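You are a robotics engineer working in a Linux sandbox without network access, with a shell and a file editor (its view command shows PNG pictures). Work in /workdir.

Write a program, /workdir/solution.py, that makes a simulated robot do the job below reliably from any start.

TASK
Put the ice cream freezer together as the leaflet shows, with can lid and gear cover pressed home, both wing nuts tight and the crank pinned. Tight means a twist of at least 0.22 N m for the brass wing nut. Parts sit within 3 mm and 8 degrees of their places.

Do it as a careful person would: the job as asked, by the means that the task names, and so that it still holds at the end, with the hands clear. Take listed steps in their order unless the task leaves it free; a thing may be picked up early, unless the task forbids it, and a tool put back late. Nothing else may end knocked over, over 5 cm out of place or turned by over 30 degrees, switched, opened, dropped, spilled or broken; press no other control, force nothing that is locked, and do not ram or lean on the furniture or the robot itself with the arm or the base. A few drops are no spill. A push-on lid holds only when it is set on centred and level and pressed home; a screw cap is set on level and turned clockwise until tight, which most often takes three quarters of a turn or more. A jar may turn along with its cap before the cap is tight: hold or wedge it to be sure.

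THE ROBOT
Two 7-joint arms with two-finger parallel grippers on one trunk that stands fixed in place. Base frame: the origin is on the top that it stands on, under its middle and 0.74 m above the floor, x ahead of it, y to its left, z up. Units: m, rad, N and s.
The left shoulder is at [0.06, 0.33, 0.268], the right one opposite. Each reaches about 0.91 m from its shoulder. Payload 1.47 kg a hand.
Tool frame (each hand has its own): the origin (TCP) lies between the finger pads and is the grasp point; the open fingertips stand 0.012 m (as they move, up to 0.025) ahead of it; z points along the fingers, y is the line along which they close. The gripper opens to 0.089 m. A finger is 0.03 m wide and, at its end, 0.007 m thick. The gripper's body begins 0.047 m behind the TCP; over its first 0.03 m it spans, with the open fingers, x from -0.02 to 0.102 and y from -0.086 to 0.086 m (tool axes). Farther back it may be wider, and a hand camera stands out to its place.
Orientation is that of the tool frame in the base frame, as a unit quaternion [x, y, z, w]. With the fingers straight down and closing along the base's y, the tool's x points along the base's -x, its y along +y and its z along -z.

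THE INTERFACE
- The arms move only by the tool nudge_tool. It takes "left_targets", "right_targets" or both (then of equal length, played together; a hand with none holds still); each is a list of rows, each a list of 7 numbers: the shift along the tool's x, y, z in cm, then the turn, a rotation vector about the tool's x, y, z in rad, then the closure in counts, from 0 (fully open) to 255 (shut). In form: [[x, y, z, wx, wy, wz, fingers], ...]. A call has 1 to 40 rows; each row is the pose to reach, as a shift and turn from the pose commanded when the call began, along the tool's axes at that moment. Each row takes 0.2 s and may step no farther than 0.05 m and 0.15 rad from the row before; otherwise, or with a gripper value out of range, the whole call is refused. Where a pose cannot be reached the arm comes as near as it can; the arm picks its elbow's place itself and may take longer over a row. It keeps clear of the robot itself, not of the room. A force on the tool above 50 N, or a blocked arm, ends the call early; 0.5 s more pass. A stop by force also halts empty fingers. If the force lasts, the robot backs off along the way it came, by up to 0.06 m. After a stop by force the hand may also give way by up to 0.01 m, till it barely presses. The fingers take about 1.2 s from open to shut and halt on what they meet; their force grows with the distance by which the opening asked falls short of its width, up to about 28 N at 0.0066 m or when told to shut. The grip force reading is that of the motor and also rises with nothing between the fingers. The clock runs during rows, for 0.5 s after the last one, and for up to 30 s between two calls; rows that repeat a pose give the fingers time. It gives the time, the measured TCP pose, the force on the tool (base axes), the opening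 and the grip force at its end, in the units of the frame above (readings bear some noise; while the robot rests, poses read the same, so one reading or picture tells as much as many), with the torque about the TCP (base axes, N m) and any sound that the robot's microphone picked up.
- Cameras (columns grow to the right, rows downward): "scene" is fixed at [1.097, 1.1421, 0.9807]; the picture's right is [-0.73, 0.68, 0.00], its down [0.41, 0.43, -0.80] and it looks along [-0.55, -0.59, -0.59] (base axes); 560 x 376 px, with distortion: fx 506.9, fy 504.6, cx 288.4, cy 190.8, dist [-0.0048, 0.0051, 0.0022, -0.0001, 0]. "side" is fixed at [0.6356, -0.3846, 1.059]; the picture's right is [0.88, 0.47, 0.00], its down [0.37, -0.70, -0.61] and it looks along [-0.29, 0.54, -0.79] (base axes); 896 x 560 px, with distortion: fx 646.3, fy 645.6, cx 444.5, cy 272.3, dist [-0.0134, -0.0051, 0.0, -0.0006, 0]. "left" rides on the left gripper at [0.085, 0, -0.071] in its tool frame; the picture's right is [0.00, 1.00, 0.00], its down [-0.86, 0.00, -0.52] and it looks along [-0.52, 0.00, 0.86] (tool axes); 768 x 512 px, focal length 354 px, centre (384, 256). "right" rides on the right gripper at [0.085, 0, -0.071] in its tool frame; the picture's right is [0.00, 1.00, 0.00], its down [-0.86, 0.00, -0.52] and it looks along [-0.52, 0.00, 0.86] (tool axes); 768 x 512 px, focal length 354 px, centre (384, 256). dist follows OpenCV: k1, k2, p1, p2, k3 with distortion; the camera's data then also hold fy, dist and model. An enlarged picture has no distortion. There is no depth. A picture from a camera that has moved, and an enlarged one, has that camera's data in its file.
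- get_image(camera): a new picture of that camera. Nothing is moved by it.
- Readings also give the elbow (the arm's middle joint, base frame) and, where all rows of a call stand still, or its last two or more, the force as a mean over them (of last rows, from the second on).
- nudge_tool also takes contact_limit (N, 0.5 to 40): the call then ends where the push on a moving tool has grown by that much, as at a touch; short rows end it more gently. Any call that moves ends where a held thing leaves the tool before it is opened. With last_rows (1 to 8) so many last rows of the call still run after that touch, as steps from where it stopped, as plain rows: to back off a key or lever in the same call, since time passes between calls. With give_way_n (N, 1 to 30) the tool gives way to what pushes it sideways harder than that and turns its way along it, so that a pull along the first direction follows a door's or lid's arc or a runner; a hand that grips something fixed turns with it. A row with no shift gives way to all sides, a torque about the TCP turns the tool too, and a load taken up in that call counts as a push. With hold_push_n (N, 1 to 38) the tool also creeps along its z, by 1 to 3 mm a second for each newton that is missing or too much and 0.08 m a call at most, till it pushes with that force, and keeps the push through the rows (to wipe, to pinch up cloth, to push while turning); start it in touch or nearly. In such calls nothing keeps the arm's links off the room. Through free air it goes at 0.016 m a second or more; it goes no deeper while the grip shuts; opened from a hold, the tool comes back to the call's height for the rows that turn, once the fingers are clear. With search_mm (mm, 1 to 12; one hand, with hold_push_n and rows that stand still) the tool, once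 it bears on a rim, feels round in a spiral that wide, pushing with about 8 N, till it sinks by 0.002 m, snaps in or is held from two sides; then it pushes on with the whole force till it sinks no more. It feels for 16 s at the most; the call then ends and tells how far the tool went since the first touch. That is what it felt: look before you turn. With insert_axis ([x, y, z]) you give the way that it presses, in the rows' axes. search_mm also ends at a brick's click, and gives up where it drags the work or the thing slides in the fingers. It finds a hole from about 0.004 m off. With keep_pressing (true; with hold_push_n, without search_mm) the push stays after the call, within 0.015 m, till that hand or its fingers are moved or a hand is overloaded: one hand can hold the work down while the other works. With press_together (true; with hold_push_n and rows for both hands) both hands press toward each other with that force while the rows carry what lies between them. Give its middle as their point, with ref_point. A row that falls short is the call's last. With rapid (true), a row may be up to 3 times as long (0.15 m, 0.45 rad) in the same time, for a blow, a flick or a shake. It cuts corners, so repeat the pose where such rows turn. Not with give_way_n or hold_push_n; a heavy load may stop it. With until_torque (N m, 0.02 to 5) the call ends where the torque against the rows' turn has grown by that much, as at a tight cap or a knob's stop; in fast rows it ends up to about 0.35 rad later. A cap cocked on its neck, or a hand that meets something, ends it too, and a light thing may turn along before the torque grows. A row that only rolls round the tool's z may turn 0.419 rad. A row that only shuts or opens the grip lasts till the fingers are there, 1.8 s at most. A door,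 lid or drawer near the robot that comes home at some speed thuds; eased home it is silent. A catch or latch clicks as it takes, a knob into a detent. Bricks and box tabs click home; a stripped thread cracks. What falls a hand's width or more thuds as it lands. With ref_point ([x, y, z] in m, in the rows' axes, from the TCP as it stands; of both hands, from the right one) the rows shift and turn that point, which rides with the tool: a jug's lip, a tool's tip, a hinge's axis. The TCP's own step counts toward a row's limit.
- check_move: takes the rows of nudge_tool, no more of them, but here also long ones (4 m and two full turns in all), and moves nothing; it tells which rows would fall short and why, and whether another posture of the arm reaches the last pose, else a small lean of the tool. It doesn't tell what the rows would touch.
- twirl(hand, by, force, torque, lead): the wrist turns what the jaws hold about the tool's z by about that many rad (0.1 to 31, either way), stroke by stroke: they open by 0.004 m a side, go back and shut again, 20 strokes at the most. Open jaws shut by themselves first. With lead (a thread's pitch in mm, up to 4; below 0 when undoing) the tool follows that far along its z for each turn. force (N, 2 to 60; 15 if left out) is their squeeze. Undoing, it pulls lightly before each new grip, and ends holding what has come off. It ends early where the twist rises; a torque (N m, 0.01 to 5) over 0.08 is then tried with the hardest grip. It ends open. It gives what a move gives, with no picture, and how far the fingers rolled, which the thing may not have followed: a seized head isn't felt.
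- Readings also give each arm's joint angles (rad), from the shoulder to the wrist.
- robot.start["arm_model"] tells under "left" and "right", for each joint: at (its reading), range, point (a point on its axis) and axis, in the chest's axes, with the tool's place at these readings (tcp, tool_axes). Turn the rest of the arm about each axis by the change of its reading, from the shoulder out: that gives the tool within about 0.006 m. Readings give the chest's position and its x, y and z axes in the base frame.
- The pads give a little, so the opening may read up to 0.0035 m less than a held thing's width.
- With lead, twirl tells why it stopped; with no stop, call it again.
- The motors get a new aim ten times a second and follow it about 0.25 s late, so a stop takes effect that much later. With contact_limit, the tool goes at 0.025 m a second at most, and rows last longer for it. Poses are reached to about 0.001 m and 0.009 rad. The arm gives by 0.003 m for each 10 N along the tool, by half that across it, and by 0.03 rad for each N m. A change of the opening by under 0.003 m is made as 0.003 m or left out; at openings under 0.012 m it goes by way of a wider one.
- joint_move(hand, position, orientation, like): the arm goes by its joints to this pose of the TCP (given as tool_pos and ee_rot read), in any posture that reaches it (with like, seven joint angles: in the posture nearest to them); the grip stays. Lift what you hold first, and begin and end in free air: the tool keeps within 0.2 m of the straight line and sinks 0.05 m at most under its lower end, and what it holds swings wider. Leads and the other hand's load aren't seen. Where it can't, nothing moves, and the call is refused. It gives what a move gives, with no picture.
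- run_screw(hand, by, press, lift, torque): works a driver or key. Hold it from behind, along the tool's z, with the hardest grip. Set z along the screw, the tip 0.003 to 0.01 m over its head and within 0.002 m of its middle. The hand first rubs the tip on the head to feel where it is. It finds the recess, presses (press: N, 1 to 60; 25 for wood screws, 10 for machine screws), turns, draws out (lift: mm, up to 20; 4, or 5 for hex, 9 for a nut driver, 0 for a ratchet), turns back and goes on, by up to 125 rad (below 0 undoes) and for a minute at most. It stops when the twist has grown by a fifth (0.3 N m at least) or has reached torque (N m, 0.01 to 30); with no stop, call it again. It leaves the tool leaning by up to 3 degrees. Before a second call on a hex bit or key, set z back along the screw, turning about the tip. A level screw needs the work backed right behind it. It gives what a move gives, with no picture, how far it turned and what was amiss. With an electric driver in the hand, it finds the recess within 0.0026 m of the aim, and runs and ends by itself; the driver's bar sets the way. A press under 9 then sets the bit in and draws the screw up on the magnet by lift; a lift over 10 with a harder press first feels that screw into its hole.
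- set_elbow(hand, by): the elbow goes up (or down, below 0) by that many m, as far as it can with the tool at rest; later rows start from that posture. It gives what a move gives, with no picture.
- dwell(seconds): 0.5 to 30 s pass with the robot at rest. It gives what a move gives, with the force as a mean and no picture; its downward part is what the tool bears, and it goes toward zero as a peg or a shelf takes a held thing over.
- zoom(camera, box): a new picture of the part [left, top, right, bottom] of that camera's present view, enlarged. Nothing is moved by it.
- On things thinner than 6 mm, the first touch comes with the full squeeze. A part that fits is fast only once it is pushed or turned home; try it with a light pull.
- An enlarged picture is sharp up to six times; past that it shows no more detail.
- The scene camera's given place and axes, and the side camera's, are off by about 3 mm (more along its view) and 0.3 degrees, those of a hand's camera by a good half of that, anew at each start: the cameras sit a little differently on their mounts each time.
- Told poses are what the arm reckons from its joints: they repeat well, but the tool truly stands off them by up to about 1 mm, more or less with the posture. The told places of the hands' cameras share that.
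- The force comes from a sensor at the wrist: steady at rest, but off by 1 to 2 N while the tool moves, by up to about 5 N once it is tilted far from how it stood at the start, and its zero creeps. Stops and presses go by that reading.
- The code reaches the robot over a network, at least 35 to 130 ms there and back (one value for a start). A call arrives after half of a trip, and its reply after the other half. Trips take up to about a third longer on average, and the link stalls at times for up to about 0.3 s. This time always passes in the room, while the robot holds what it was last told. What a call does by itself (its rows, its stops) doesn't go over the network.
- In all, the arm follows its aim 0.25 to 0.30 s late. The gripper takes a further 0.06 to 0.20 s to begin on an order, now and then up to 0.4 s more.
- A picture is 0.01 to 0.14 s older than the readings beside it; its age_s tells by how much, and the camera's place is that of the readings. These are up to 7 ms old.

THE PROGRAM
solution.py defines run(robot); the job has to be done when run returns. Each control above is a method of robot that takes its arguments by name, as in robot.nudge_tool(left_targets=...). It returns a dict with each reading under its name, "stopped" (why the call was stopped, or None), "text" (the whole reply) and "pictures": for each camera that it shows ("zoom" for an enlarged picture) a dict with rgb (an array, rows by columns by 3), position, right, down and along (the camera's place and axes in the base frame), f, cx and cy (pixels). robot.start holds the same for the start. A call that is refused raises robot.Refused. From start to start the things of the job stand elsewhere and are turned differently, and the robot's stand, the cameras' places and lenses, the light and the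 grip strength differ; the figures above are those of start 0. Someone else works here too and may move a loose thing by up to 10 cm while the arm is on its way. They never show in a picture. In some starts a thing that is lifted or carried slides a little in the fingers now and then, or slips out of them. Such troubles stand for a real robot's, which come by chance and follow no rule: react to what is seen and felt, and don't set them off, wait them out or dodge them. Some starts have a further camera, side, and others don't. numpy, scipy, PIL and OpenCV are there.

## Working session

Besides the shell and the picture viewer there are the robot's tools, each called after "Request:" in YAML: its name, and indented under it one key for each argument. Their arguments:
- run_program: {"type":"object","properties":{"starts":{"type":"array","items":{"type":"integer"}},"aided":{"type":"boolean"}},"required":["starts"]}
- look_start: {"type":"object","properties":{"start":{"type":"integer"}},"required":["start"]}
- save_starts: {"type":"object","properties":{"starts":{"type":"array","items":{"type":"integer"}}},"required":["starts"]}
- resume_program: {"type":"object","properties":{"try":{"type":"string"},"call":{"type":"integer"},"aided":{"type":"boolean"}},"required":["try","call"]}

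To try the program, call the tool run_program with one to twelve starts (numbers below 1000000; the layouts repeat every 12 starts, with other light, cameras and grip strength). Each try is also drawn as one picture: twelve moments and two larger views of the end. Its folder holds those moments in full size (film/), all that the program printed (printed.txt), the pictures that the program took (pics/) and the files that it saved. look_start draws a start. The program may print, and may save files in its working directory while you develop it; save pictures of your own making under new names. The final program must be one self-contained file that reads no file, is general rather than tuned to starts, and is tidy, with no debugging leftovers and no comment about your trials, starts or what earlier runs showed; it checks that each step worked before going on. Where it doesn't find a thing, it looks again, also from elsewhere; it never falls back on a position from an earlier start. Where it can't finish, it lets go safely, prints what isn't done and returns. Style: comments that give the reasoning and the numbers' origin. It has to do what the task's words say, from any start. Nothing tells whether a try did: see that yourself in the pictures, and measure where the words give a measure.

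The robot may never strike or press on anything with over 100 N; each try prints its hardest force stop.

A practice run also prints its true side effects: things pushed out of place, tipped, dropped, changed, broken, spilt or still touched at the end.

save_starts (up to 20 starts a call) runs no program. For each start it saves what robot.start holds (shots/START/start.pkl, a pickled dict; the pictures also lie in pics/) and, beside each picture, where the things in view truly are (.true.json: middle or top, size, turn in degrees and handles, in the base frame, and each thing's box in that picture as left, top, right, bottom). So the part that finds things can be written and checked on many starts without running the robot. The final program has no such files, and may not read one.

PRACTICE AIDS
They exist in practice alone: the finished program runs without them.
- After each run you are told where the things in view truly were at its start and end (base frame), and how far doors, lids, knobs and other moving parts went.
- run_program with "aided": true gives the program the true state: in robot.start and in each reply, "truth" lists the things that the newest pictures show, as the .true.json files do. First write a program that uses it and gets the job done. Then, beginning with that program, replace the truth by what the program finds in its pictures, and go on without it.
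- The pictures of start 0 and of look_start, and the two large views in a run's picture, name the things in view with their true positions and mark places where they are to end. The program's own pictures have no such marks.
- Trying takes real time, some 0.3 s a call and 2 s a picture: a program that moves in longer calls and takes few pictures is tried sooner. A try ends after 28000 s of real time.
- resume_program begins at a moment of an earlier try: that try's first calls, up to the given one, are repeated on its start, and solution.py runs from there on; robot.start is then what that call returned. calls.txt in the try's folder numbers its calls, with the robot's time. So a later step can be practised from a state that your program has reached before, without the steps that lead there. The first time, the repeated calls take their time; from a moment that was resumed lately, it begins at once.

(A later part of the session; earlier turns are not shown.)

```bash
cd /workdir; cat src/d_arm.py src/e_hand.py
```

```text
# ---------------------------------------------------------------------------
# The robot's own body
# ---------------------------------------------------------------------------

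OPEN = 0.0888                       # the fingers' widest opening
# The hand camera's pose in the tool frame, as the robot's description gives it.
MOUNT = move(.085, 0, -.071) @ turn(-EY * 31.13 * DEG) @ turn(EZ * 90 * DEG)

# The links as chains of balls, sized from pictures of the arm: link, first and
# last middle, radius (mm) and count. They hold for the right arm with all joints
# at zero, from the middle of its foot; the left arm is its mirror image.
LINKS = [(0, (0, 0, 25), (0, 0, 25), 68, 1), (0, (0, 0, 70), (0, 0, 220), 49, 6),
         (1, (0, 0, 267), (0, 30, 267), 52, 2),
         (2, (0, 75, 264), (0, 75, 360), 49, 4), (2, (0, 97, 262), (0, 97, 360), 47, 4),
         (2, (0, 45, 380), (0, 0, 385), 50, 2), (2, (0, 0, 430), (0, 0, 430), 46, 1),
         (3, (0, 0, 470), (25, 30, 550), 47, 3), (3, (52, 30, 560), (52, 30, 560), 47, 1),
         (4, (52, -60, 560), (-25, -50, 600), 47, 3), (4, (-25, -40, 630), (-25, 0, 740), 47, 3),
         (5, (-25, 0, 770), (-25, 35, 903), 44, 4),
         (6, (-25, -15, 903), (-101, 0, 898), 46, 3), (6, (-101, 0, 940), (-70, 0, 935), 42, 2)]

# The trunk: a mast that leans back from a plate on a round foot (x, y, z, radius).
TRUNK = np.array([(0, 0, 15, 52), *((x, 0, 80, 42) for x in (-90, -45, 0, 45)),
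                  *((-25 - .233 * h, 0, 100 + h, 28) for h in range(30, 900, 35))]) * MM


def fingertip(width):
    """How far the fingertips stand ahead of the TCP: they swing on links 0.055 m long."""
    return math.sqrt(.055 ** 2 - (width / 2 - .0089) ** 2) - .030


def hand_balls(width):
    """The hand as balls (x, y, z, radius) in the tool frame."""
    half, tip = width / 2 / MM, fingertip(width) / MM
    side = [(x, half + 3.5, tip - z, 3.5) for x in (-12.5, -4, 4, 12.5) for z in (3.5, 11, 19, 27, 35)]
    side += [(0, half + 6, tip - z, 7.5) for z in (19, 29, 39)]
    side += [(0, half + 11, tip - 48, 10), (0, half + 22, tip - 59, 11), (0, 44 + .76 * half, -44 - .55 * half, 10)]
    side += [(x, y, -55, 10) for x in (-15, 15) for y in (14, 43)]
    side += [(0, 28, -74, 28), (0, 22, -105, 33), (0, 16, -135, 39), (-52, 13, -88, 8), (-52, 13, -110, 8)]
    middle = [(94, 0, -80, 21), (70, 0, -98, 11), (50, 0, -112, 11), (0, 0, -170, 42)]
    return np.array(side + [(x, -y, z, r) for x, y, z, r in side] + middle) * MM


@functools.cache
def hand_shape(width):
    """What of the hand may hide things from its camera, a little oversized."""
    half, tip = width / 2 / MM, fingertip(width) / MM
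    side = [box(-16, 16, half - .5, half + 8.5, tip - 42, tip), box(-10, 10, half, half + 14, tip - 45, tip - 11),
            put(prism([(half, tip - 36), (half + 17, tip - 38), (58 + .76 * half, -40 - .55 * half), (8, -60)],
                      -16, 16)[..., [2, 0, 1]])]
    return Shape(*(('hand', put(faces, by=a)) for faces in side for a in (0, 180)),
                 ('hand', box(-27, 27, -55, 55, -100, -44)))


class FingerLines:
    """The four straight pieces of each open finger's outline, for checking the camera's mount."""

    def __init__(self):
        lines = np.array([((-14.05, 44.4, -26), (-14.05, 44.4, 6)), ((-12, 44.4, 10.05), (12, 44.4, 10.05)),
                          ((15, 47, 10.3), (15, 50.5, 10.3)), ((15, 52.15, -6), (15, 52.15, 8))]) * MM
        self.ends = np.concatenate([lines, lines * (1, -1, 1)])
        self.sides = np.tile([EX, -EX], (len(self.ends), 1, 1))
        self.sharp = np.ones(len(self.ends), bool)
        self.faces = np.zeros((0, 3, 3))
        self.middle, self.radius = MOUNT[:3, 3], 0


class Chain:
    """One arm's kinematics, for many postures at once."""

    def __init__(self, start, side):
        model = start['arm_model'][side]
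        chest = move(*start['chest position'])
        chest[:3, :3] = np.array(start['chest axes']).T
        points, axes = apply(chest, model['point']), unit(np.array(model['axis']) @ chest[:3, :3].T)
        tool = move(*apply(chest, model['tcp']))
        tool[:3, :3] = Rotation.from_matrix(chest[:3, :3] @ np.array(model['tool_axes']).T).as_matrix()
        for i, angle in enumerate(model['at']):         # turn every joint back to zero
            back = displaced(np.eye(4), np.r_[0, 0, 0, -angle * axes[i]], points[i])
            points[i + 1:], axes[i + 1:] = apply(back, points[i + 1:]), axes[i + 1:] @ back[:3, :3].T
            tool = back @ tool
        self.points, self.axes, self.tool = points, axes, tool
        self.low, self.high = np.array(model['range']).T
        self.cross = np.cross(np.eye(3), axes[:, None])
        self.mirror = np.sign(axes[0, 2])
        self.foot = points[0] * (1, 1, 0)
        balls = [(k, np.add(a, share * np.subtract(b, a)) * (1, self.mirror, 1) * MM + self.foot, r * MM)
                 for k, a, b, r, n in LINKS for share in np.linspace(0, 1, n)]
        self.link, self.middles, self.radii = (np.array(x) for x in zip(*balls))

    def frames(self, Q):
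        """How each of the eight links is moved from the zero posture."""
        step = np.tile(np.eye(4), (len(Q), 7, 1, 1))
        step[..., :3, :3] += (np.sin(Q)[..., None, None] * self.cross
                              + (1 - np.cos(Q))[..., None, None] * (self.cross @ self.cross))
        step[..., :3, 3] = self.points - (step[..., :3, :3] @ self.points[..., None])[..., 0]
        out = np.tile(np.eye(4), (len(Q), 8, 1, 1))
        for i in range(7):
            out[:, i + 1] = out[:, i] @ step[:, i]
        return out

    def pose(self, q):
        return self.frames(q[None])[0, 7] @ self.tool

    def balls(self, Q):
        """The middles of the links' balls, and the tool's poses."""
        F = self.frames(Q)
        links = F[:, self.link]
        return np.einsum('nkij,kj->nki', links[..., :3, :3], self.middles) + links[..., :3, 3], F[:, 7] @ self.tool

    def solve(self, T, Q, rounds):
        """Postures near Q that reach T, by the least joint motion as the robot does it, and which ones do."""
        for k in range(rounds + 1):
            F = self.frames(Q)
            tool = F[:, 7] @ self.tool
            spin = Rotation.from_matrix(T[:3, :3] @ tool[:, :3, :3].transpose(0, 2, 1)).as_rotvec()
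            miss = np.c_[T[:3, 3] - tool[:, :3, 3], .2 * spin]
            size = norm(miss)
            if k == rounds or size.max() < 5e-5:
                return Q, size < 3e-4
            axes = np.einsum('nkij,kj->nki', F[:, :7, :3, :3], self.axes)
            points = np.einsum('nkij,kj->nki', F[:, :7, :3, :3], self.points) + F[:, :7, :3, 3]
            J = np.concatenate([np.cross(axes, tool[:, None, :3, 3] - points), .2 * axes], 2)
            damping = (1e-5 + .002 * size + .05 * size ** 2)[:, None, None] * np.eye(6)
            step = (J @ np.linalg.solve(J.transpose(0, 2, 1) @ J + damping, miss[..., None]))[..., 0]
            step *= np.minimum(1, .5 / (np.abs(step).max(1, keepdims=True) + 1e-9))
            Q = np.clip(Q + step, self.low + .06, self.high - .06)

    def seeds(self, T):
        """Elbow-up postures that point roughly at T, with the shoulder and wrist turned in several ways."""
        toward = self.mirror * heading(T[:3, 3] - .2 * T[:3, 2] - self.foot)
        Q = np.array([(toward + swing, lean, -twist * swing, 1.8, roll, bend, 0)
                      for swing in (-1.5, -1.1, -.7, -.35, 0, .35, .7, 1.1, 1.5)
                      for lean, twist, roll, bend in ((-.25, .8, 0, 1.5), (.5, 1.3, 0, 1.5), (-.25, .8, 1.3, 1.3),
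                                                      (-.25, .8, -1.3, 1.3), (-.25, .8, 0, 0))])
        Q = np.clip(Q, self.low + .1, self.high - .1)
        have = (self.frames(Q)[:, 7] @ self.tool)[:, :3, :3].transpose(0, 2, 1) @ T[:3, :3]
        roll = np.arctan2(have[:, 1, 0] - have[:, 0, 1], have[:, 0, 0] + have[:, 1, 1])
        Q[:, 6] = roll * np.sign(self.axes[6] @ self.tool[:3, 2])
        other = Q[np.abs(Q[:, 6]) > 2.2]
        other[:, 6] -= 2 * math.pi * np.sign(other[:, 6])
        return np.clip(np.concatenate([Q, other]), self.low + .1, self.high - .1)


class Room:
    """What one arm has to keep clear of: things, the wall, the trunk and the other arm in a given posture."""

    def __init__(self, arm, things, other_joints):
        self.chain, self.wall = arm.chain, arm.job.wall
        self.tree = cKDTree(np.concatenate([apply(T, shape.cloud()[0]) for shape, T in things] + [[-9 * EZ]]),
                            balanced_tree=False)
        other = arm.other.chain
        middles, tool = other.balls(other_joints[None])
        far = hand_balls(OPEN)
        far = far[far[:, 3] > .007]
        self.bodies = np.r_[TRUNK, np.c_[middles[0], other.radii], np.c_[apply(tool[0], far[:, :3]), far[:, 3] + .015]]
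        self.hand = far

    def holding(self, width, shape=None, hold=None):
        """The same room for the hand at an opening, and with a shape at the pose hold in it."""
        room = copy.copy(self)
        room.hand = hand_balls(width)
        if shape is not None:
            points = shape.cloud()[0]
            points = points[np.unique(np.round(points / (shape.radius / 7)), axis=0, return_index=True)[1]]
            room.hand = np.r_[room.hand, np.c_[apply(hold, points), np.zeros(len(points))]]
        return room

    @staticmethod
    def height(balls, tool):
        """How high the lowest of the balls is over the table, with the tool at a pose."""
        return (apply(tool, balls[:, :3])[:, 2] - balls[:, 3]).min()

    def _near(self, middles, radii):
        return self.tree.query(middles, distance_upper_bound=radii.max() + .04)[0] - radii

    def hand_gap(self, tools, table=0.0):
        """The least distance from the hand and its load to the things and to the height table."""
        tools, radii = np.asarray(tools), self.hand[:, 3]
        middles = self.hand[:, :3] @ tools[:, :3, :3].transpose(0, 2, 1) + tools[:, None, :3, 3]
        gaps = np.minimum(self._near(middles, radii), middles[..., 2] - radii - table)
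        return np.minimum(gaps.min(1), .04)

    def arm_gap(self, Q):
        """The least spare distance of the links from everything, and of the hand from the robot."""
        chain = self.chain
        middles, tools = chain.balls(Q)
        link, radii = chain.link, chain.radii
        hand = self.hand[:, :3] @ tools[:, :3, :3].transpose(0, 2, 1) + tools[:, None, :3, 3]

        def apart(a, ra, b, rb):
            square = (a ** 2).sum(-1)[..., None] + (b ** 2).sum(-1)[..., None, :] - 2 * a @ np.swapaxes(b, -1, -2)
            return (np.sqrt(np.maximum(square, 0)) - ra[:, None] - rb).min((1, 2))

        moving, outer, inner = link >= 2, link >= 5, link <= 2
        # The shoulder link's shape is known best, so it needs the least allowance.
        allowance = np.where(link[moving] == 2, .004, .012)
        gaps = [(self._near(middles[:, moving], radii[moving]) - allowance).min(1),
                (middles[:, outer, 2] - radii[outer]).min(1) - .02,
                apart(middles[:, moving], radii[moving], self.bodies[:, :3], self.bodies[:, 3]) - .025,
                apart(hand, self.hand[:, 3], self.bodies[:, :3], self.bodies[:, 3]) - .015,
                apart(middles[:, outer], radii[outer], middles[:, inner], radii[inner]) - .015,
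                apart(hand, self.hand[:, 3], middles[:, link <= 4], radii[link <= 4]) - .012]
        # The railing behind the table is 0.39 m high, and its posts are higher.
        beyond = np.concatenate([middles[:, moving], hand], 1)
        size = np.r_[radii[moving], self.hand[:, 3]]
        for normal, offset in self.wall:
            gaps.append((beyond @ normal - offset - size + np.clip(beyond[..., 2] - size - .41, 0, .06)).min(1))
        return np.minimum(np.min(gaps, 0), .04)

    def postures(self, poses, now, start=None):
        """The best posture from which the tool can go straight through poses: (cost, first, last) or None."""
        chain = self.chain
        # Stretched out, the arm holds the point 0.25 m behind the TCP 0.72 m from its shoulder.
        if any(norm(apply(T, -.25 * EZ) - chain.points[1]) > .72 for T in poses):
            return None
        Q = np.r_[chain.seeds(poses[0]), now[None]] if start is None else start[None]
        Q, good = chain.solve(poses[0], Q, 25)
        Q = Q[good]
        Q = Q[np.unique(np.round(Q / .12).astype(int), axis=0, return_index=True)[1]]
        first, cost = Q, np.zeros(len(Q))
        for T in poses[:1] + line(poses, .05, .4):
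            if not len(Q):
                return None
            before = Q
            Q, good = chain.solve(T, Q, 6)
            gap = self.arm_gap(Q)
            spare = np.minimum(Q - chain.low, chain.high - Q).min(1)
            good &= (gap > 0) & (spare > .09) & (Q[:, 3] > .3) & (np.abs(Q - before).max(1) < .6)
            # Dear are a tight fit, a joint near its end, a stretched elbow and an elbow far to the side.
            here = (3 * np.clip(1 - gap / .03, 0, 1) ** 2 + 4 * np.clip(1 - spare / .45, 0, 1) ** 2
                    + 4 * np.clip(.8 - Q[:, 3], 0, 1) + 2 * np.abs(np.sin(Q[:, 1]) * Q[:, 2]) + .15 * np.abs(Q[:, 4]))
            Q, first, cost = Q[good], first[good], np.maximum(cost, here)[good]
        if not len(Q):
            return None
        # With the upper arm upright the robot cannot tell the first joint's share from the third's.
        cost = cost + .25 * np.abs(first - now).max(1) + .15 * np.abs(first - now).sum(1) + (np.abs(first[:, 1]) < .05)
        k = cost.argmin()
        return cost[k], first[k], Q[k]

    def route(self, a, b):
        """Postures from a to b with free straight ways between them (two growing trees), or None."""
        chain, rng = self.chain, np.random.default_rng(0)
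        ends = np.array([a, b])
        arm_ends, hand_ends = self.arm_gap(ends), self.hand_gap(chain.balls(ends)[1])

        def free(p, q):
            """The share of the way from p to q that is free."""
            share = np.linspace(0, 1, int(np.abs(q - p) @ (.7, .7, .5, .5, .3, .3, .2) / .02) + 2)
            Q = p + share[:, None] * (q - p)
            # Close to its ends a way need not be freer than they are.
            off = norm(Q[:, None] - ends)
            bad = ((self.arm_gap(Q) < np.minimum(.004, (arm_ends - .001 + .02 * off).min(1)))
                   | (self.hand_gap(chain.balls(Q)[1]) < np.minimum(.025, (hand_ends - .002 + .04 * off).min(1))))
            return share[max(bad.argmax() - 2, 0)] if bad.any() else 1

        if free(a, b) == 1:
            return [a, b]
        trees = [[[a]], [[b]]]
        for tree in trees:                  # going straight up first is most often the way out
            for _ in range(4):
                last = tree[-1][-1]
                Q, good = chain.solve(move(z=.06) @ chain.pose(last), last[None], 10)
                if good[0] and free(last, Q[0]) == 1:
                    tree.append(tree[-1] + [Q[0]])

        def grow(tree, goal):
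            branch = min(tree, key=lambda way: norm(way[-1] - goal))
            share = free(branch[-1], goal)
            if share > 0:
                tree.append(branch + [branch[-1] + share * (goal - branch[-1])])
            return share

        pairs = sorted(((p, q) for p in trees[0] for q in trees[1]), key=lambda pair: len(pair[0]) + len(pair[1]))
        way = next((p + q[::-1] for p, q in pairs if free(p[-1], q[-1]) == 1), None)
        for k in range(0 if way else 500):
            goal = trees[0][rng.integers(len(trees[0]))][-1], trees[1][rng.integers(len(trees[1]))][-1]
            goal = goal[0] + rng.random(7) * (goal[1] - goal[0]) + rng.normal(size=7) * (.15 + k / 800)
            goal = np.clip(goal, chain.low + .1, chain.high - .1)
            if grow(trees[k % 2], goal) > 0 and grow(trees[1 - k % 2], trees[k % 2][-1][-1]) == 1:
                way = trees[0][-1] + trees[1][-1][-2::-1]
                break
        if way is None:
            return None
        short = [0]
        while short[-1] < len(way) - 1:
            short.append(next(k for k in range(len(way) - 1, short[-1], -1)
                              if k == short[-1] + 1 or free(way[short[-1]], way[k]) == 1))
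        return [way[k] for k in short]


# ---------------------------------------------------------------------------
# Moving and looking
# ---------------------------------------------------------------------------

def counts(width):
    """The closure for an opening, from the gripper's own readings."""
    return float(np.interp(width, (0, .0187, .030, .0439, .0668, OPEN), (255, 201, 169, 128, 64, 0)))


class Arm:
    """One arm with its hand and camera."""

    def __init__(self, job, side):
        self.job, self.side = job, side
        self.chain = Chain(job.robot.start, side)
        self.other = None
        self.aim = self.pose                # the pose last commanded: rows count from it
        self.closure = counts(self.width)
        self.mount = MOUNT
        self.held = None                    # name of the part in the hand
        self.hold = None                    # its pose in the tool frame
        self.grip = None                    # the grip by which it was taken
        self.source = None                  # where it was taken from
        self.rest = self.joints             # the posture in which it waits for the other arm

    def read(self, name):
        return np.array(self.job.state[f'{self.side}_{name}'])

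    @property
    def pose(self):
        T = move(*self.read('tool_pos'))
        T[:3, :3] = Rotation.from_quat(self.read('ee_rot')).as_matrix()
        return T

    @property
    def joints(self):
        return self.read('joint angles')

    @property
    def width(self):
        return min(max(float(self.read('width')), 0), OPEN)

    @property
    def force(self):
        return self.read('wrist_force')

    def room(self, without=(), parked=False):
        """The room for the hand as it is; parked counts on the other arm being parked."""
        things = [(SHAPES[name], T) for name, T in self.job.places.items() if name not in (*without, self.held)]
        room = Room(self, things, self.other.rest if parked else self.other.joints)
        return room.holding(self.width, SHAPES.get(self.held), self.hold)

    def _settle(self, aim):
        """Note what is commanded now: aim, unless the tool has ended clearly elsewhere."""
        off = inv(aim) @ self.pose
        # The arm gives by 0.3 mm for each N, and by 0.03 rad for each N m.
        near = (norm(off[:3, 3]) < .0025 + .00035 * norm(self.force)
                and norm(rotvec(off)) < .025 + .035 * norm(self.read('ft_torque')))
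        self.aim = aim if near else self.pose

    def _check_load(self):
        if self.held and self.width < self.grip.width - .0045:
            name, self.held = self.held, None
            self.job.places[name] = self.pose @ self.hold
            raise Lost(name)

    def play(self, poses, **options):
        """Go through poses, one row each; returns the reply."""
        for first in range(0, len(poses), 40):
            steps = [inv(self.aim) @ T for T in poses[first:first + 40]]
            rows = [[*map(float, T[:3, 3] * 100), *map(float, rotvec(T)), self.closure] for T in steps]
            reply = self.job.call('nudge_tool', **{f'{self.side}_targets': rows}, **options)
            if reply['stopped'] or 'hold_push_n' in options:
                self.aim = self.pose
                break
            self._settle(poses[first:first + 40][-1])
        self._check_load()
        return reply

    def glide(self, *goals, step=.03, spin=.12, **options):
        """Go straight through the goals, in rows of at most step (m) and spin (rad)."""
        return self.play(line([self.aim, *goals], min(step, .015) if self.held else step, spin), **options)

    def jaws(self, width):
        self.closure = counts(width)
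        if self.play([self.aim])['stopped']:    # as when a part settles between the pads
            self.play([self.aim])

    def travel(self, goal):
        """Bring the arm to the posture goal through free air."""
        for attempt in range(8):
            # The robot may settle on a neighbouring posture; asking a third time would not change that.
            if attempt > 1 and norm(self.pose[:3, 3] - self.chain.pose(goal)[:3, 3]) < .005:
                return
            way = self.room().route(self.joints, goal)
            if way is None:
                raise Trouble(f'the {self.side} arm finds no free way')
            if all((self._carry if self.held else self.swing)(a, b) for a, b in zip(way, way[1:])):
                return
        raise Trouble(f'the {self.side} arm does not get where it should')

    def swing(self, a, b):
        """One straight way in joint space, in pieces that the robot takes as they are."""
        T = self.chain.pose(b)
        path = self.chain.balls(np.linspace(a, b, 9))[1][:, :3, 3]
        bow = norm(path - np.linspace(path[0], path[-1], 9)).max()
        if bow > .1 or path[:, 2].min() < path[[0, -1], 2].min() - .025:
            return self.swing(a, (a + b) / 2) and self.swing((a + b) / 2, b)
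        reply = self.job.call('joint_move', hand=self.side, position=T[:3, 3].tolist(), like=b.tolist(),
                              orientation=Rotation.from_matrix(T[:3, :3]).as_quat().tolist())
        self._settle(T)
        self._check_load()
        if reply['stopped']:
            raise Trouble(f'the {self.side} arm was stopped on its way: {reply["stopped"]}')
        return np.abs(self.joints - b).max() < .15

    def _carry(self, a, b):
        """The same way with a load: slowly, by rows. These let the elbow drift, so it is set right now and then."""
        tools = self.chain.balls(np.linspace(a, b, 21))[1]
        pace = max(max(norm(B[:3, 3] - A[:3, 3]) / .018, norm(rotvec(inv(A) @ B)) / .08) for A, B in zip(tools, tools[1:]))
        way = np.linspace(a, b, int(max(20 * pace, np.abs(b - a).max() / .1)) + 2)[1:]
        rows, posture, off = [], self.joints, 0
        for k, planned in enumerate(way, 1):
            rows.append(self.chain.pose(planned))
            posture = self.chain.solve(rows[-1], posture[None], 6)[0][0]
            if k == len(way) or np.abs(posture - planned - off).max() > .15:
                if self.play(rows)['stopped']:
                    raise Trouble(f'the {self.side} arm was stopped on its way')
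                if np.abs(self.joints - planned).max() > .05 and not self.swing(self.joints, planned):
                    if np.abs(self.joints - planned).max() > .35 or self.room().arm_gap(self.joints[None])[0] < .01:
                        return False
                rows, posture, off = [], self.joints, self.joints - planned
        return True

    def picture(self, points=None, rim=.006):
        """A view from the hand camera; given points, one enlarged to show them and a rim round them."""
        if points is None:
            picture = self.job.call('get_image', camera=self.side)['pictures'][self.side]
        else:
            lens = self.job.robot.start['pictures'][self.side]
            size = np.array(lens['rgb'].shape[1::-1])
            p = apply(inv(self.pose @ self.mount), np.atleast_2d(points))
            depth = np.maximum(p[:, 2:], .03)
            pixels, extra = lens['f'] * p[:, :2] / depth + (lens['cx'], lens['cy']), lens['f'] * rim / depth
            low, high = np.clip((pixels - extra).min(0), 0, size), np.clip((pixels + extra).max(0), 0, size)
            half = size / 2 * np.clip(((high - low) / size).max(), 1 / 6, 1)
            if half[0] > .45 * size[0]:
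                return self.picture()
            middle = np.clip((low + high) / 2, half, size - half)
            window = [int(round(x)) for x in (*(middle - half), *(middle + half))]
            picture = self.job.call('zoom', camera=self.side, box=window)['pictures']['zoom']
        return self.view(self.pose, picture)

    def view(self, tool, picture=None):
        """The camera's view with the tool at a pose; without a picture it only tells what would be seen."""
        view = View(picture or self.job.robot.start['pictures'][self.side], tool @ self.mount)
        view.blockers = [(hand_shape(round(self.width, 3)), tool)]
        view.robot = np.r_[TRUNK, self.other.body(), self.body()[:len(self.chain.link)][self.chain.link < 5]]
        return view

    def body(self):
        """The arm and its hand as balls."""
        hand = hand_balls(self.width)
        return np.r_[np.c_[self.chain.balls(self.joints[None])[0][0], self.chain.radii],
                     np.c_[apply(self.pose, hand[:, :3]), hand[:, 3]]]

    def things(self, tool, without):
        """The shapes and poses of all things but one, with the tool at a pose."""
        places = {**self.job.places, **({self.held: tool @ self.hold} if self.held else {})}
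        return [(SHAPES[name], T) for name, T in places.items() if name != without]

    def calibrate(self):
        """Find how the camera truly sits on the hand from the outline of the open fingers."""
        fingers = FingerLines()
        views = [self.picture(apply(self.pose, lines.reshape(-1, 3))) for lines in (fingers.ends[:4], fingers.ends[4:])]
        for view in views:
            view.place(self.mount)
            view.blockers, view.robot = [], view.robot[:0]
        # The mount is off by some 1 mm across the view, 2 mm along it and 2 mrad.
        T, quality = fit(fingers, np.eye(4), views, (.0012, .0012, .0025, .002, .002, .002), axes=MOUNT[:3, :3])
        if quality.mean() > .5:
            self.mount = inv(T) @ self.mount
        return quality.mean() > .5
```

```bash
cd /workdir; cat src/f_parts.py src/g_plan.py
```

```text
# ---------------------------------------------------------------------------
# How each part rests, how it may be held and where it belongs
# ---------------------------------------------------------------------------

def pointing(yaw, lean=0.0):
    """Fingers down, the camera on the side that yaw points to; lean swings the hand to that side."""
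    return turn(EZ * yaw) @ turn(EY * lean) @ turn(EX * math.pi)


def at(x=0, y=0, z=0, about=EZ, by=0):
    """A pose from mm and degrees."""
    return move(x * MM, y * MM, z * MM) @ turn(about * by * DEG)


def turns(count):
    return [at(by=360 * k / count) for k in range(count)]


def lowest(name, T):
    """The height of a thing's lowest point at the pose T."""
    return apply(T, SHAPES[name].corners)[:, 2].min()


def resting(name, *poses):
    """The poses, each lowered onto the table."""
    return [move(z=-lowest(name, T)) @ T for T in poses]


def tipped(name, *angles):
    """Rests of a round part with its axis so many degrees off upright and its x side up."""
    return resting(name, *(at(about=EY, by=-angle) for angle in angles))


@dataclass(eq=False)
class Grip:
    pose: np.ndarray                # of the tool, in the part's frame
    width: float                    # of the part between the fingers
    spare: float                    # how much wider they open to take it
    final: bool                     # whether it can be fitted like this
    cost: float


def grips(point, yaw, leans, width, reach=0, shift=0, spare=16, final=False, cost=0.0):
    """Grips on point (a pose) from above, leaning toward yaw, with the camera on either side.

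    The fingertips pass the point by reach, and their middle line passes it shift to the side (mm).
    """
    slide = move(shift * MM, 0, reach * MM - fingertip(width * MM))
    return [Grip(point @ pointing(yaw * DEG, lean * DEG) @ slide @ roll, width * MM, spare * MM, final, cost)
            for lean in leans for roll in turns(2)]


def cornered(point, yaw, leans, width, depth, **more):
    """Leaning grips on something low: the lowest corner of the 30 mm wide pads lies depth under the point."""
    return [grip for lean in leans for grip in grips(point, yaw, [lean], width, depth * math.cos(lean * DEG),
                                                     depth * math.sin(lean * DEG) - 15 * np.sign(lean), **more)]


def hub(floor, width):
    """Grips on an upright round part, down to floor: straight to fit it, leaning to fetch it from a tight spot."""
    return (grips(at(z=floor), 0, [0], width, final=True)[:1]
            + cornered(at(z=floor + 7), 0, [25, 50], width, 7, cost=.5))


@dataclass
class Part:
    rests: list                     # poses in which it lies still on the table
    twins: list                     # turns that leave it as it is
    grips: list
    base: str = None                # the thing that it is fitted to
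    seats: list = None              # where it may end, in the frame of that thing
    way_in: np.ndarray = None       # from its seat back to where it is clear of the others
    entry: float = None             # how far before its seat it has to be in line
    marks: list = None              # groups of points on the base to aim by, one picture each
    threaded: bool = False          # whether it has to find the dasher's shaft first
    slack: float = .002             # how far short of its seat a light push may leave it
    rights: float = 0.0             # from what tilt (degrees) it safely falls back on its foot


def anyhow(x, y, z):
    """A seat in which the part may be turned any way."""
    return [at(x, y, z) @ T for T in turns(12)]


def circle(x, y, z, radius):
    return np.array([(at(x, y, z) @ T @ at(radius))[:3, 3] for T in turns(8)])


def stud(x):
    return np.r_[circle(x, 0, 220, 6), circle(x, 0, 211, 12)]


def nut(x):
    """It is turned by its hub, and stood up by its wing tips. It lies level or with one wing on the table."""
    sides = [at(about=EX, by=90) @ at(by=tilt) for tilt in (0, -17, 17)]
    hands = grips(at(z=2.5), 0, [0], 18, final=True)[:1] + cornered(at(z=8), 0, [30], 18, 5.5, cost=.5)
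    for side in sides:
        hands += grips(at(z=17) @ inv(side), -90, [0], 47.5, 7.5, 6, spare=12)
        hands += cornered(at(z=15.5) @ inv(side), -90, [70, 62], 47.5, 7.5, spare=12)
        hands += cornered(at(z=17) @ inv(side), -90, [25, -25, -60], 47.5, 7.5, spare=12, cost=.5)
    return Part(UPRIGHT + resting('nut', *sides), turns(2), hands, 'tub', anyhow(x, 0, 209.7), .03 * EZ, .0097,
                [stud(x)], slack=.012, rights=28)


TIGHT = .31             # N m: the 0.22 that are asked for, and what the reading may be off by
WINGS_CLEAR = .056      # the opening at which the fingers pass round a nut's wings
PRESSED, NUTS = ('lid', 'cover'), ('nut 1', 'nut 2')
UPRIGHT = [at()]
ROUND = turns(12)
HANDLE = at(0, 48, -80, EX, -90)
STUDS, CAN_RIM, HOUSING = [stud(-106), stud(106)], [circle(0, 0, 156, 48)], [circle(0, 0, 33, 30)]
SHAFT_END = circle(0, 0, 206, 6)
SQUARE = [np.r_[circle(0, 127, 27, 9), circle(0, 112, 33, 9)]]
PARTS = {
    'tub': Part(UPRIGHT, [at()], [grip for yaw in (45, 67.5, 112.5, 135, 225, 247.5, 270, 292.5, 315)
                                  for grip in grips(at(by=yaw - 90) @ at(0, 87, 170, EX, -4), 0, [0], 10.5, spare=24)]),
    # The can is wider than the jaws open, so it is taken by its wall, or lying by a chord over its axis.
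    'can': Part(tipped('can', 0, 90), ROUND, grips(at(0, 45.3, 132), 0, [0], 5.5, spare=20, final=True)
                + grips(at(0, 45.3, 140), 0, [-20, 20], 5.5, 8, spare=20, cost=1)
                + grips(at(z=72), 0, [90], 87.4, -20, spare=1.4, cost=3),
                'tub', anyhow(0, 0, 24), .205 * EZ, .18, STUDS),
    # The dasher is fitted by its shaft, and shifted on the table by two of its blades.
    'dasher': Part(resting('dasher', at(about=EY, by=90) @ at(by=45)), turns(4),
                   grips(at(z=184), 45, [22, 32, 55, 68], 8.5, 12, spare=20, final=True)
                   + grips(at(z=85), 45, [65, 90, 115], 63.2, -12),
                   'can', anyhow(0, 0, 4), .21 * EZ, .151, CAN_RIM),
    'lid': Part(UPRIGHT, ROUND, hub(14, 28), 'can', anyhow(0, 0, 146), .09 * EZ, .064, CAN_RIM, True, .005),
    # The frame weighs 4 N, with its middle 23 mm toward the tube. It would swing in a grip on the round housing.
    'frame': Part(UPRIGHT, [at()], grips(at(0, 46, 12.5), 90, [0], 21.6, spare=8, final=True)
                  + grips(at(0, 46, 17.5), 90, [20], 21.6, spare=8, final=True, cost=2)
                  + [grip for x in (-47, 47) for grip in grips(at(x, 0, 1.5), 0, [0], 25.8, spare=12, final=True, cost=3)],
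                  'tub', [at(z=200)], .06 * EZ, .034, STUDS, True),
    'nut 1': nut(-106),
    'nut 2': nut(106),
    # Only the thin first 11 mm of the fingers fit into the housing beside the gear's hub.
    # Gear and cover lie on rim and hub when they have fallen over, and are then taken across the rim.
    'gear': Part(tipped('gear', 0, 122), ROUND, hub(17.5, 20)[:1] + hub(8.5, 20)[1:] + grips(at(z=3), 0, [85, 105, 123], 45.2, 5),
                 'frame', anyhow(0, 0, 10), .05 * EZ, .024, HOUSING, True, rights=50),
    'cover': Part(tipped('cover', 0, 138), ROUND, hub(19.5, 16.5) + grips(at(z=10), 0, [95, 115, 135], 60.2, 5),
                  'frame', anyhow(0, 0, 26), .03 * EZ, .006, HOUSING, slack=.003, rights=50),
    # The crank is stood up by its handle, so that its hub can then be taken by the sides. It is shifted by its arm.
    'crank': Part(resting('crank', at(about=EX, by=84.8), *(at(about=EY, by=87.5 * side) @ at(by=3 * side) for side in (1, -1))),
                  [at()], grips(at(), 90, [65], 23.7, 1, -3, final=True) + grips(at(), 90, [45], 23.7, -1, -4, final=True, cost=.5)
                  + [grip for yaw in (0, 180) for lean, reach, shift in ((45, 4, 6), (65, 4, 2), (90, 9, 0))
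                     for grip in grips(HANDLE, yaw, [lean], 23, reach, shift)]
                  + [grip for side in (90, -90) for grip in cornered(at(0, 2.4, -42, EY, side), 0, [0, -30, 30], 6.6, 8)],
                  'frame', [at(0, 109.5, 20.3)], .052 * EY, .0355, SQUARE),
    # The fingertips have to stay above the crank's hub, 6 mm over the shaft. A pin that has
    # fallen over is hard to stand up again, so it is then fitted in the grip that takes it up.
    'pin': Part(tipped('pin', 0, 86), ROUND, grips(at(z=30.5), 0, [0], 12.2, final=True)[:1]
                + cornered(at(z=35), 0, [22, 45], 12.2, 6, final=True, cost=1)
                + cornered(at(0, 0, 35, EY, 90), 180, [60, 48], 12.2, 4.8, final=True, cost=2)
                + cornered(at(0, 0, 31, EY, 90), 180, [0, -30], 12.2, 4.8),
                'frame', anyhow(0, 126.6, 4.2), .04 * EZ, .0221, SQUARE),
}
ORDER = [name for name in PARTS if name != 'tub']
PARTS['leaflet'], PARTS['block'] = Part(UPRIGHT, [at()], []), Part(UPRIGHT, turns(4), [])

# The order of the search, large things first so that they can be masked, and the least score
# of each: some two thirds of what it scores in plain view, and more than other things reach.
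LEAST = {'tub': 1, 'can': 1.4, 'leaflet': 1, 'frame': 1.1, 'lid': 1.3, 'dasher': .85, 'crank': 1.1,
         'cover': 1.2, 'gear': 1.15, 'nut 1': .65, 'nut 2': .65, 'pin': .55, 'block': 1.45}


# ---------------------------------------------------------------------------
# Planning: which hand takes a part how, and where it changes its grip
# ---------------------------------------------------------------------------

BACK = .07          # from this far behind a grip the camera has it in the middle of its picture

# One arm's visit to a pose of the part: from posture, the tool goes straight to tool.
Visit = namedtuple('Visit', 'cost arm grip posture tool')


def best(visits):
    return min(filter(None, visits), key=lambda visit: visit.cost, default=None)


def cheapest(ways):
    return min(ways, key=lambda way: way[0], default=None)


class Planner:
    """Plans the moves of one part among the things as they stand now."""

    def __init__(self, job, name):
        self.job, self.name = job, name
        self.part, self.shape = PARTS[name], SHAPES[name]
        self.rooms = {arm: arm.room([name], parked=True) for arm in job.arms}
        self.known = {}

    def _visit(self, arm, grip, tool, spare, way_in, picking, least=.0005, stroke=0.0):
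        """The empty hand comes or goes along its own z, the full one along way_in, at least least off all things."""
        room = self.rooms[arm]
        empty = [tool @ move(z=-BACK), tool]
        full = [tool, move(*way_in) @ tool]
        turning = [tool @ turn(EZ * stroke * share) for share in (0, .5, 1)] if stroke else [tool]
        shut = room.holding(grip.width)
        if shut.hand_gap([tool], -.001)[0] < 0:
            return None
        # The table's height is known better than any thing's place, hence 0.012 m to its credit.
        wide = room.holding(grip.width + spare)
        gap = min(wide.hand_gap(line(empty, .012, 1) + line(turning, 1, .3), -.012).min(),
                  shut.hand_gap(line(full, .012, 1), -.012).min())
        if gap < least:
            return None
        poses = empty + full[1:] if picking else full[::-1] + turning[1:] + [turning[-1] @ move(z=-.05)]
        found = wide.postures(poses, arm.joints)
        if found is None:
            return None
        # What has gone wrong before is tried again only for want of anything else.
        failures = sum(arm is other and norm(rotvec(inv(tool) @ T)) < .3 and norm(tool[:3, 3] - T[:3, 3]) < .03
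                       for other, T in self.job.failures)
        return Visit(found[0] + grip.cost + 3 * max(1 - gap / .012, 0) ** 2 + 4 * failures, arm, grip, found[1], tool)

    def take(self, arm, grip, T):
        way_out = self.job.way_out(self.name, T)
        return best(self._visit(arm, grip, T @ twin @ grip.pose, grip.spare, way_out, True) for twin in self.part.twins)

    def _eased(self, T, grip):
        """The tool's pose for letting go of the part at T. With a flat hand, one that rights itself is left tilted."""
        tool = T @ grip.pose
        lean = math.acos(np.clip(-tool[2, 2], -1, 1))
        if T[2, 2] < .99 or lean < 55 * DEG:
            return tool
        away = unit(tool[:3, 2] * (1, 1, 0))
        corners = apply(T, self.shape.corners)
        foot = ((corners[corners[:, 2] < .001] - T[:3, 3]) @ away).max()
        tilt = min(self.part.rights * DEG, lean - 40 * DEG)
        return displaced(tool, np.r_[0, 0, 0, tilt * np.cross(EZ, away)], T[:3, 3] + foot * away)

    def lay(self, arm, grip, T):
        """Setting the part down on the table at T."""
        room = self.rooms[arm].holding(grip.width, self.shape, inv(grip.pose))
        tools = [self._eased(T @ twin, grip) for twin in self.part.twins[::6 if self.part.twins is ROUND else 1]]
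        return best(self._visit(arm, grip, tool, grip.spare, .04 * EZ, False, least=.008)
                    for tool in tools if room.hand_gap([tool], -1)[0] > .008)

    def seat(self, arm, grip):
        """Fitting the part."""
        base = self.job.places[self.part.base]
        stroke = math.pi if self.name in NUTS else 0.0
        return best(self._visit(arm, grip, base @ T @ grip.pose, .003, base[:3, :3] @ self.part.way_in, False, stroke=stroke)
                    for T in self.part.seats)

    def _once(self, method, *arguments):
        key = method, *(x.tobytes() if isinstance(x, np.ndarray) else x for x in arguments)
            self.known[key] = method(*arguments)

    def stops(self, T):
        """Poses on the table at which the part may wait for a new grip: where it lay, at T, then on open spots."""
        here = apply(T, self.shape.middle) * (1, 1, 0)
        poses = [yaw @ move(*-apply(rest, self.shape.middle) * (1, 1, 0)) @ rest for yaw in turns(12) for rest in self.part.rests]
        poses.sort(key=lambda pose: norm(rotvec(pose @ inv(T))))
        return [move(*spot) @ pose for spot in [here] + self.job.spots(self.name, here) for pose in poses]

    def hops(self, T, count):
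        """The cheapest way found from T to the seat in count hops: (cost, first take, its end), or None."""
        pairs = [(arm, grip) for arm in self.job.arms for grip in self.part.grips]
        if count > 1:
            return self.relay(list(filter(None, (self._once(self.take, *pair, T) for pair in pairs))), count)
        ends = filter(None, (self._once(self.seat, arm, grip) for arm, grip in pairs if grip.final))
        both = [(self._once(self.take, end.arm, end.grip, T), end) for end in ends]
        return cheapest((take.cost + end.cost, take, None) for take, end in both if take)

    def relay(self, takes, count):
        """The same for a way that begins with one of the takes and ends its first hop on the table."""
        ways, takes = [], sorted(takes, key=lambda take: take.cost)[:8]
        for stop in self.waiting if takes else ():
            for take in takes:
                end = self._once(self.lay, take.arm, take.grip, stop)
                rest = end and self._once(self.hops, stop, count - 1)
                if rest:
                    # The grips that cannot fit the part are the least secure, so their ways should be short.
                    far = norm(end.tool[:3, 3] - take.tool[:3, 3]) + .15 * norm(rotvec(inv(end.tool) @ take.tool))
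                    ways.append((take.cost + end.cost + rest[0] + 6 * far, take, stop))
                if end:
                    break
            if len(ways) >= (8 if count == self.depth else 2):
                break
        return cheapest(ways)

    def plan(self):
        """The first hop of a good way: its cost, how to take the part, and where to set it down (None: its seat)."""
        T, ways = self.job.places[self.name], []
        self.waiting = self.stops(T)
        if any(self._once(self.seat, arm, grip) for arm in self.job.arms for grip in self.part.grips if grip.final):
            for self.depth in (1, 2, 3):
                ways += filter(None, [self.hops(T, self.depth)])
                if ways and cheapest(ways)[0] < 5 * self.depth + 6:
                    break
        return cheapest(ways)

    def put_by(self, arm, grip):
        """Where to set down the part that arm holds in this grip: best where it can go on from, else anywhere."""
        self.waiting = self.stops(arm.source)
        for self.depth in (2, 3):
            way = self.relay([Visit(0, arm, grip, arm.joints, arm.pose)], self.depth)
            if way:
                return way[2]
        for stop in self.waiting:
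            if self._once(self.lay, arm, grip, stop):
                return stop
        raise Trouble(f'the {self.name} cannot be set down as it is held')
```

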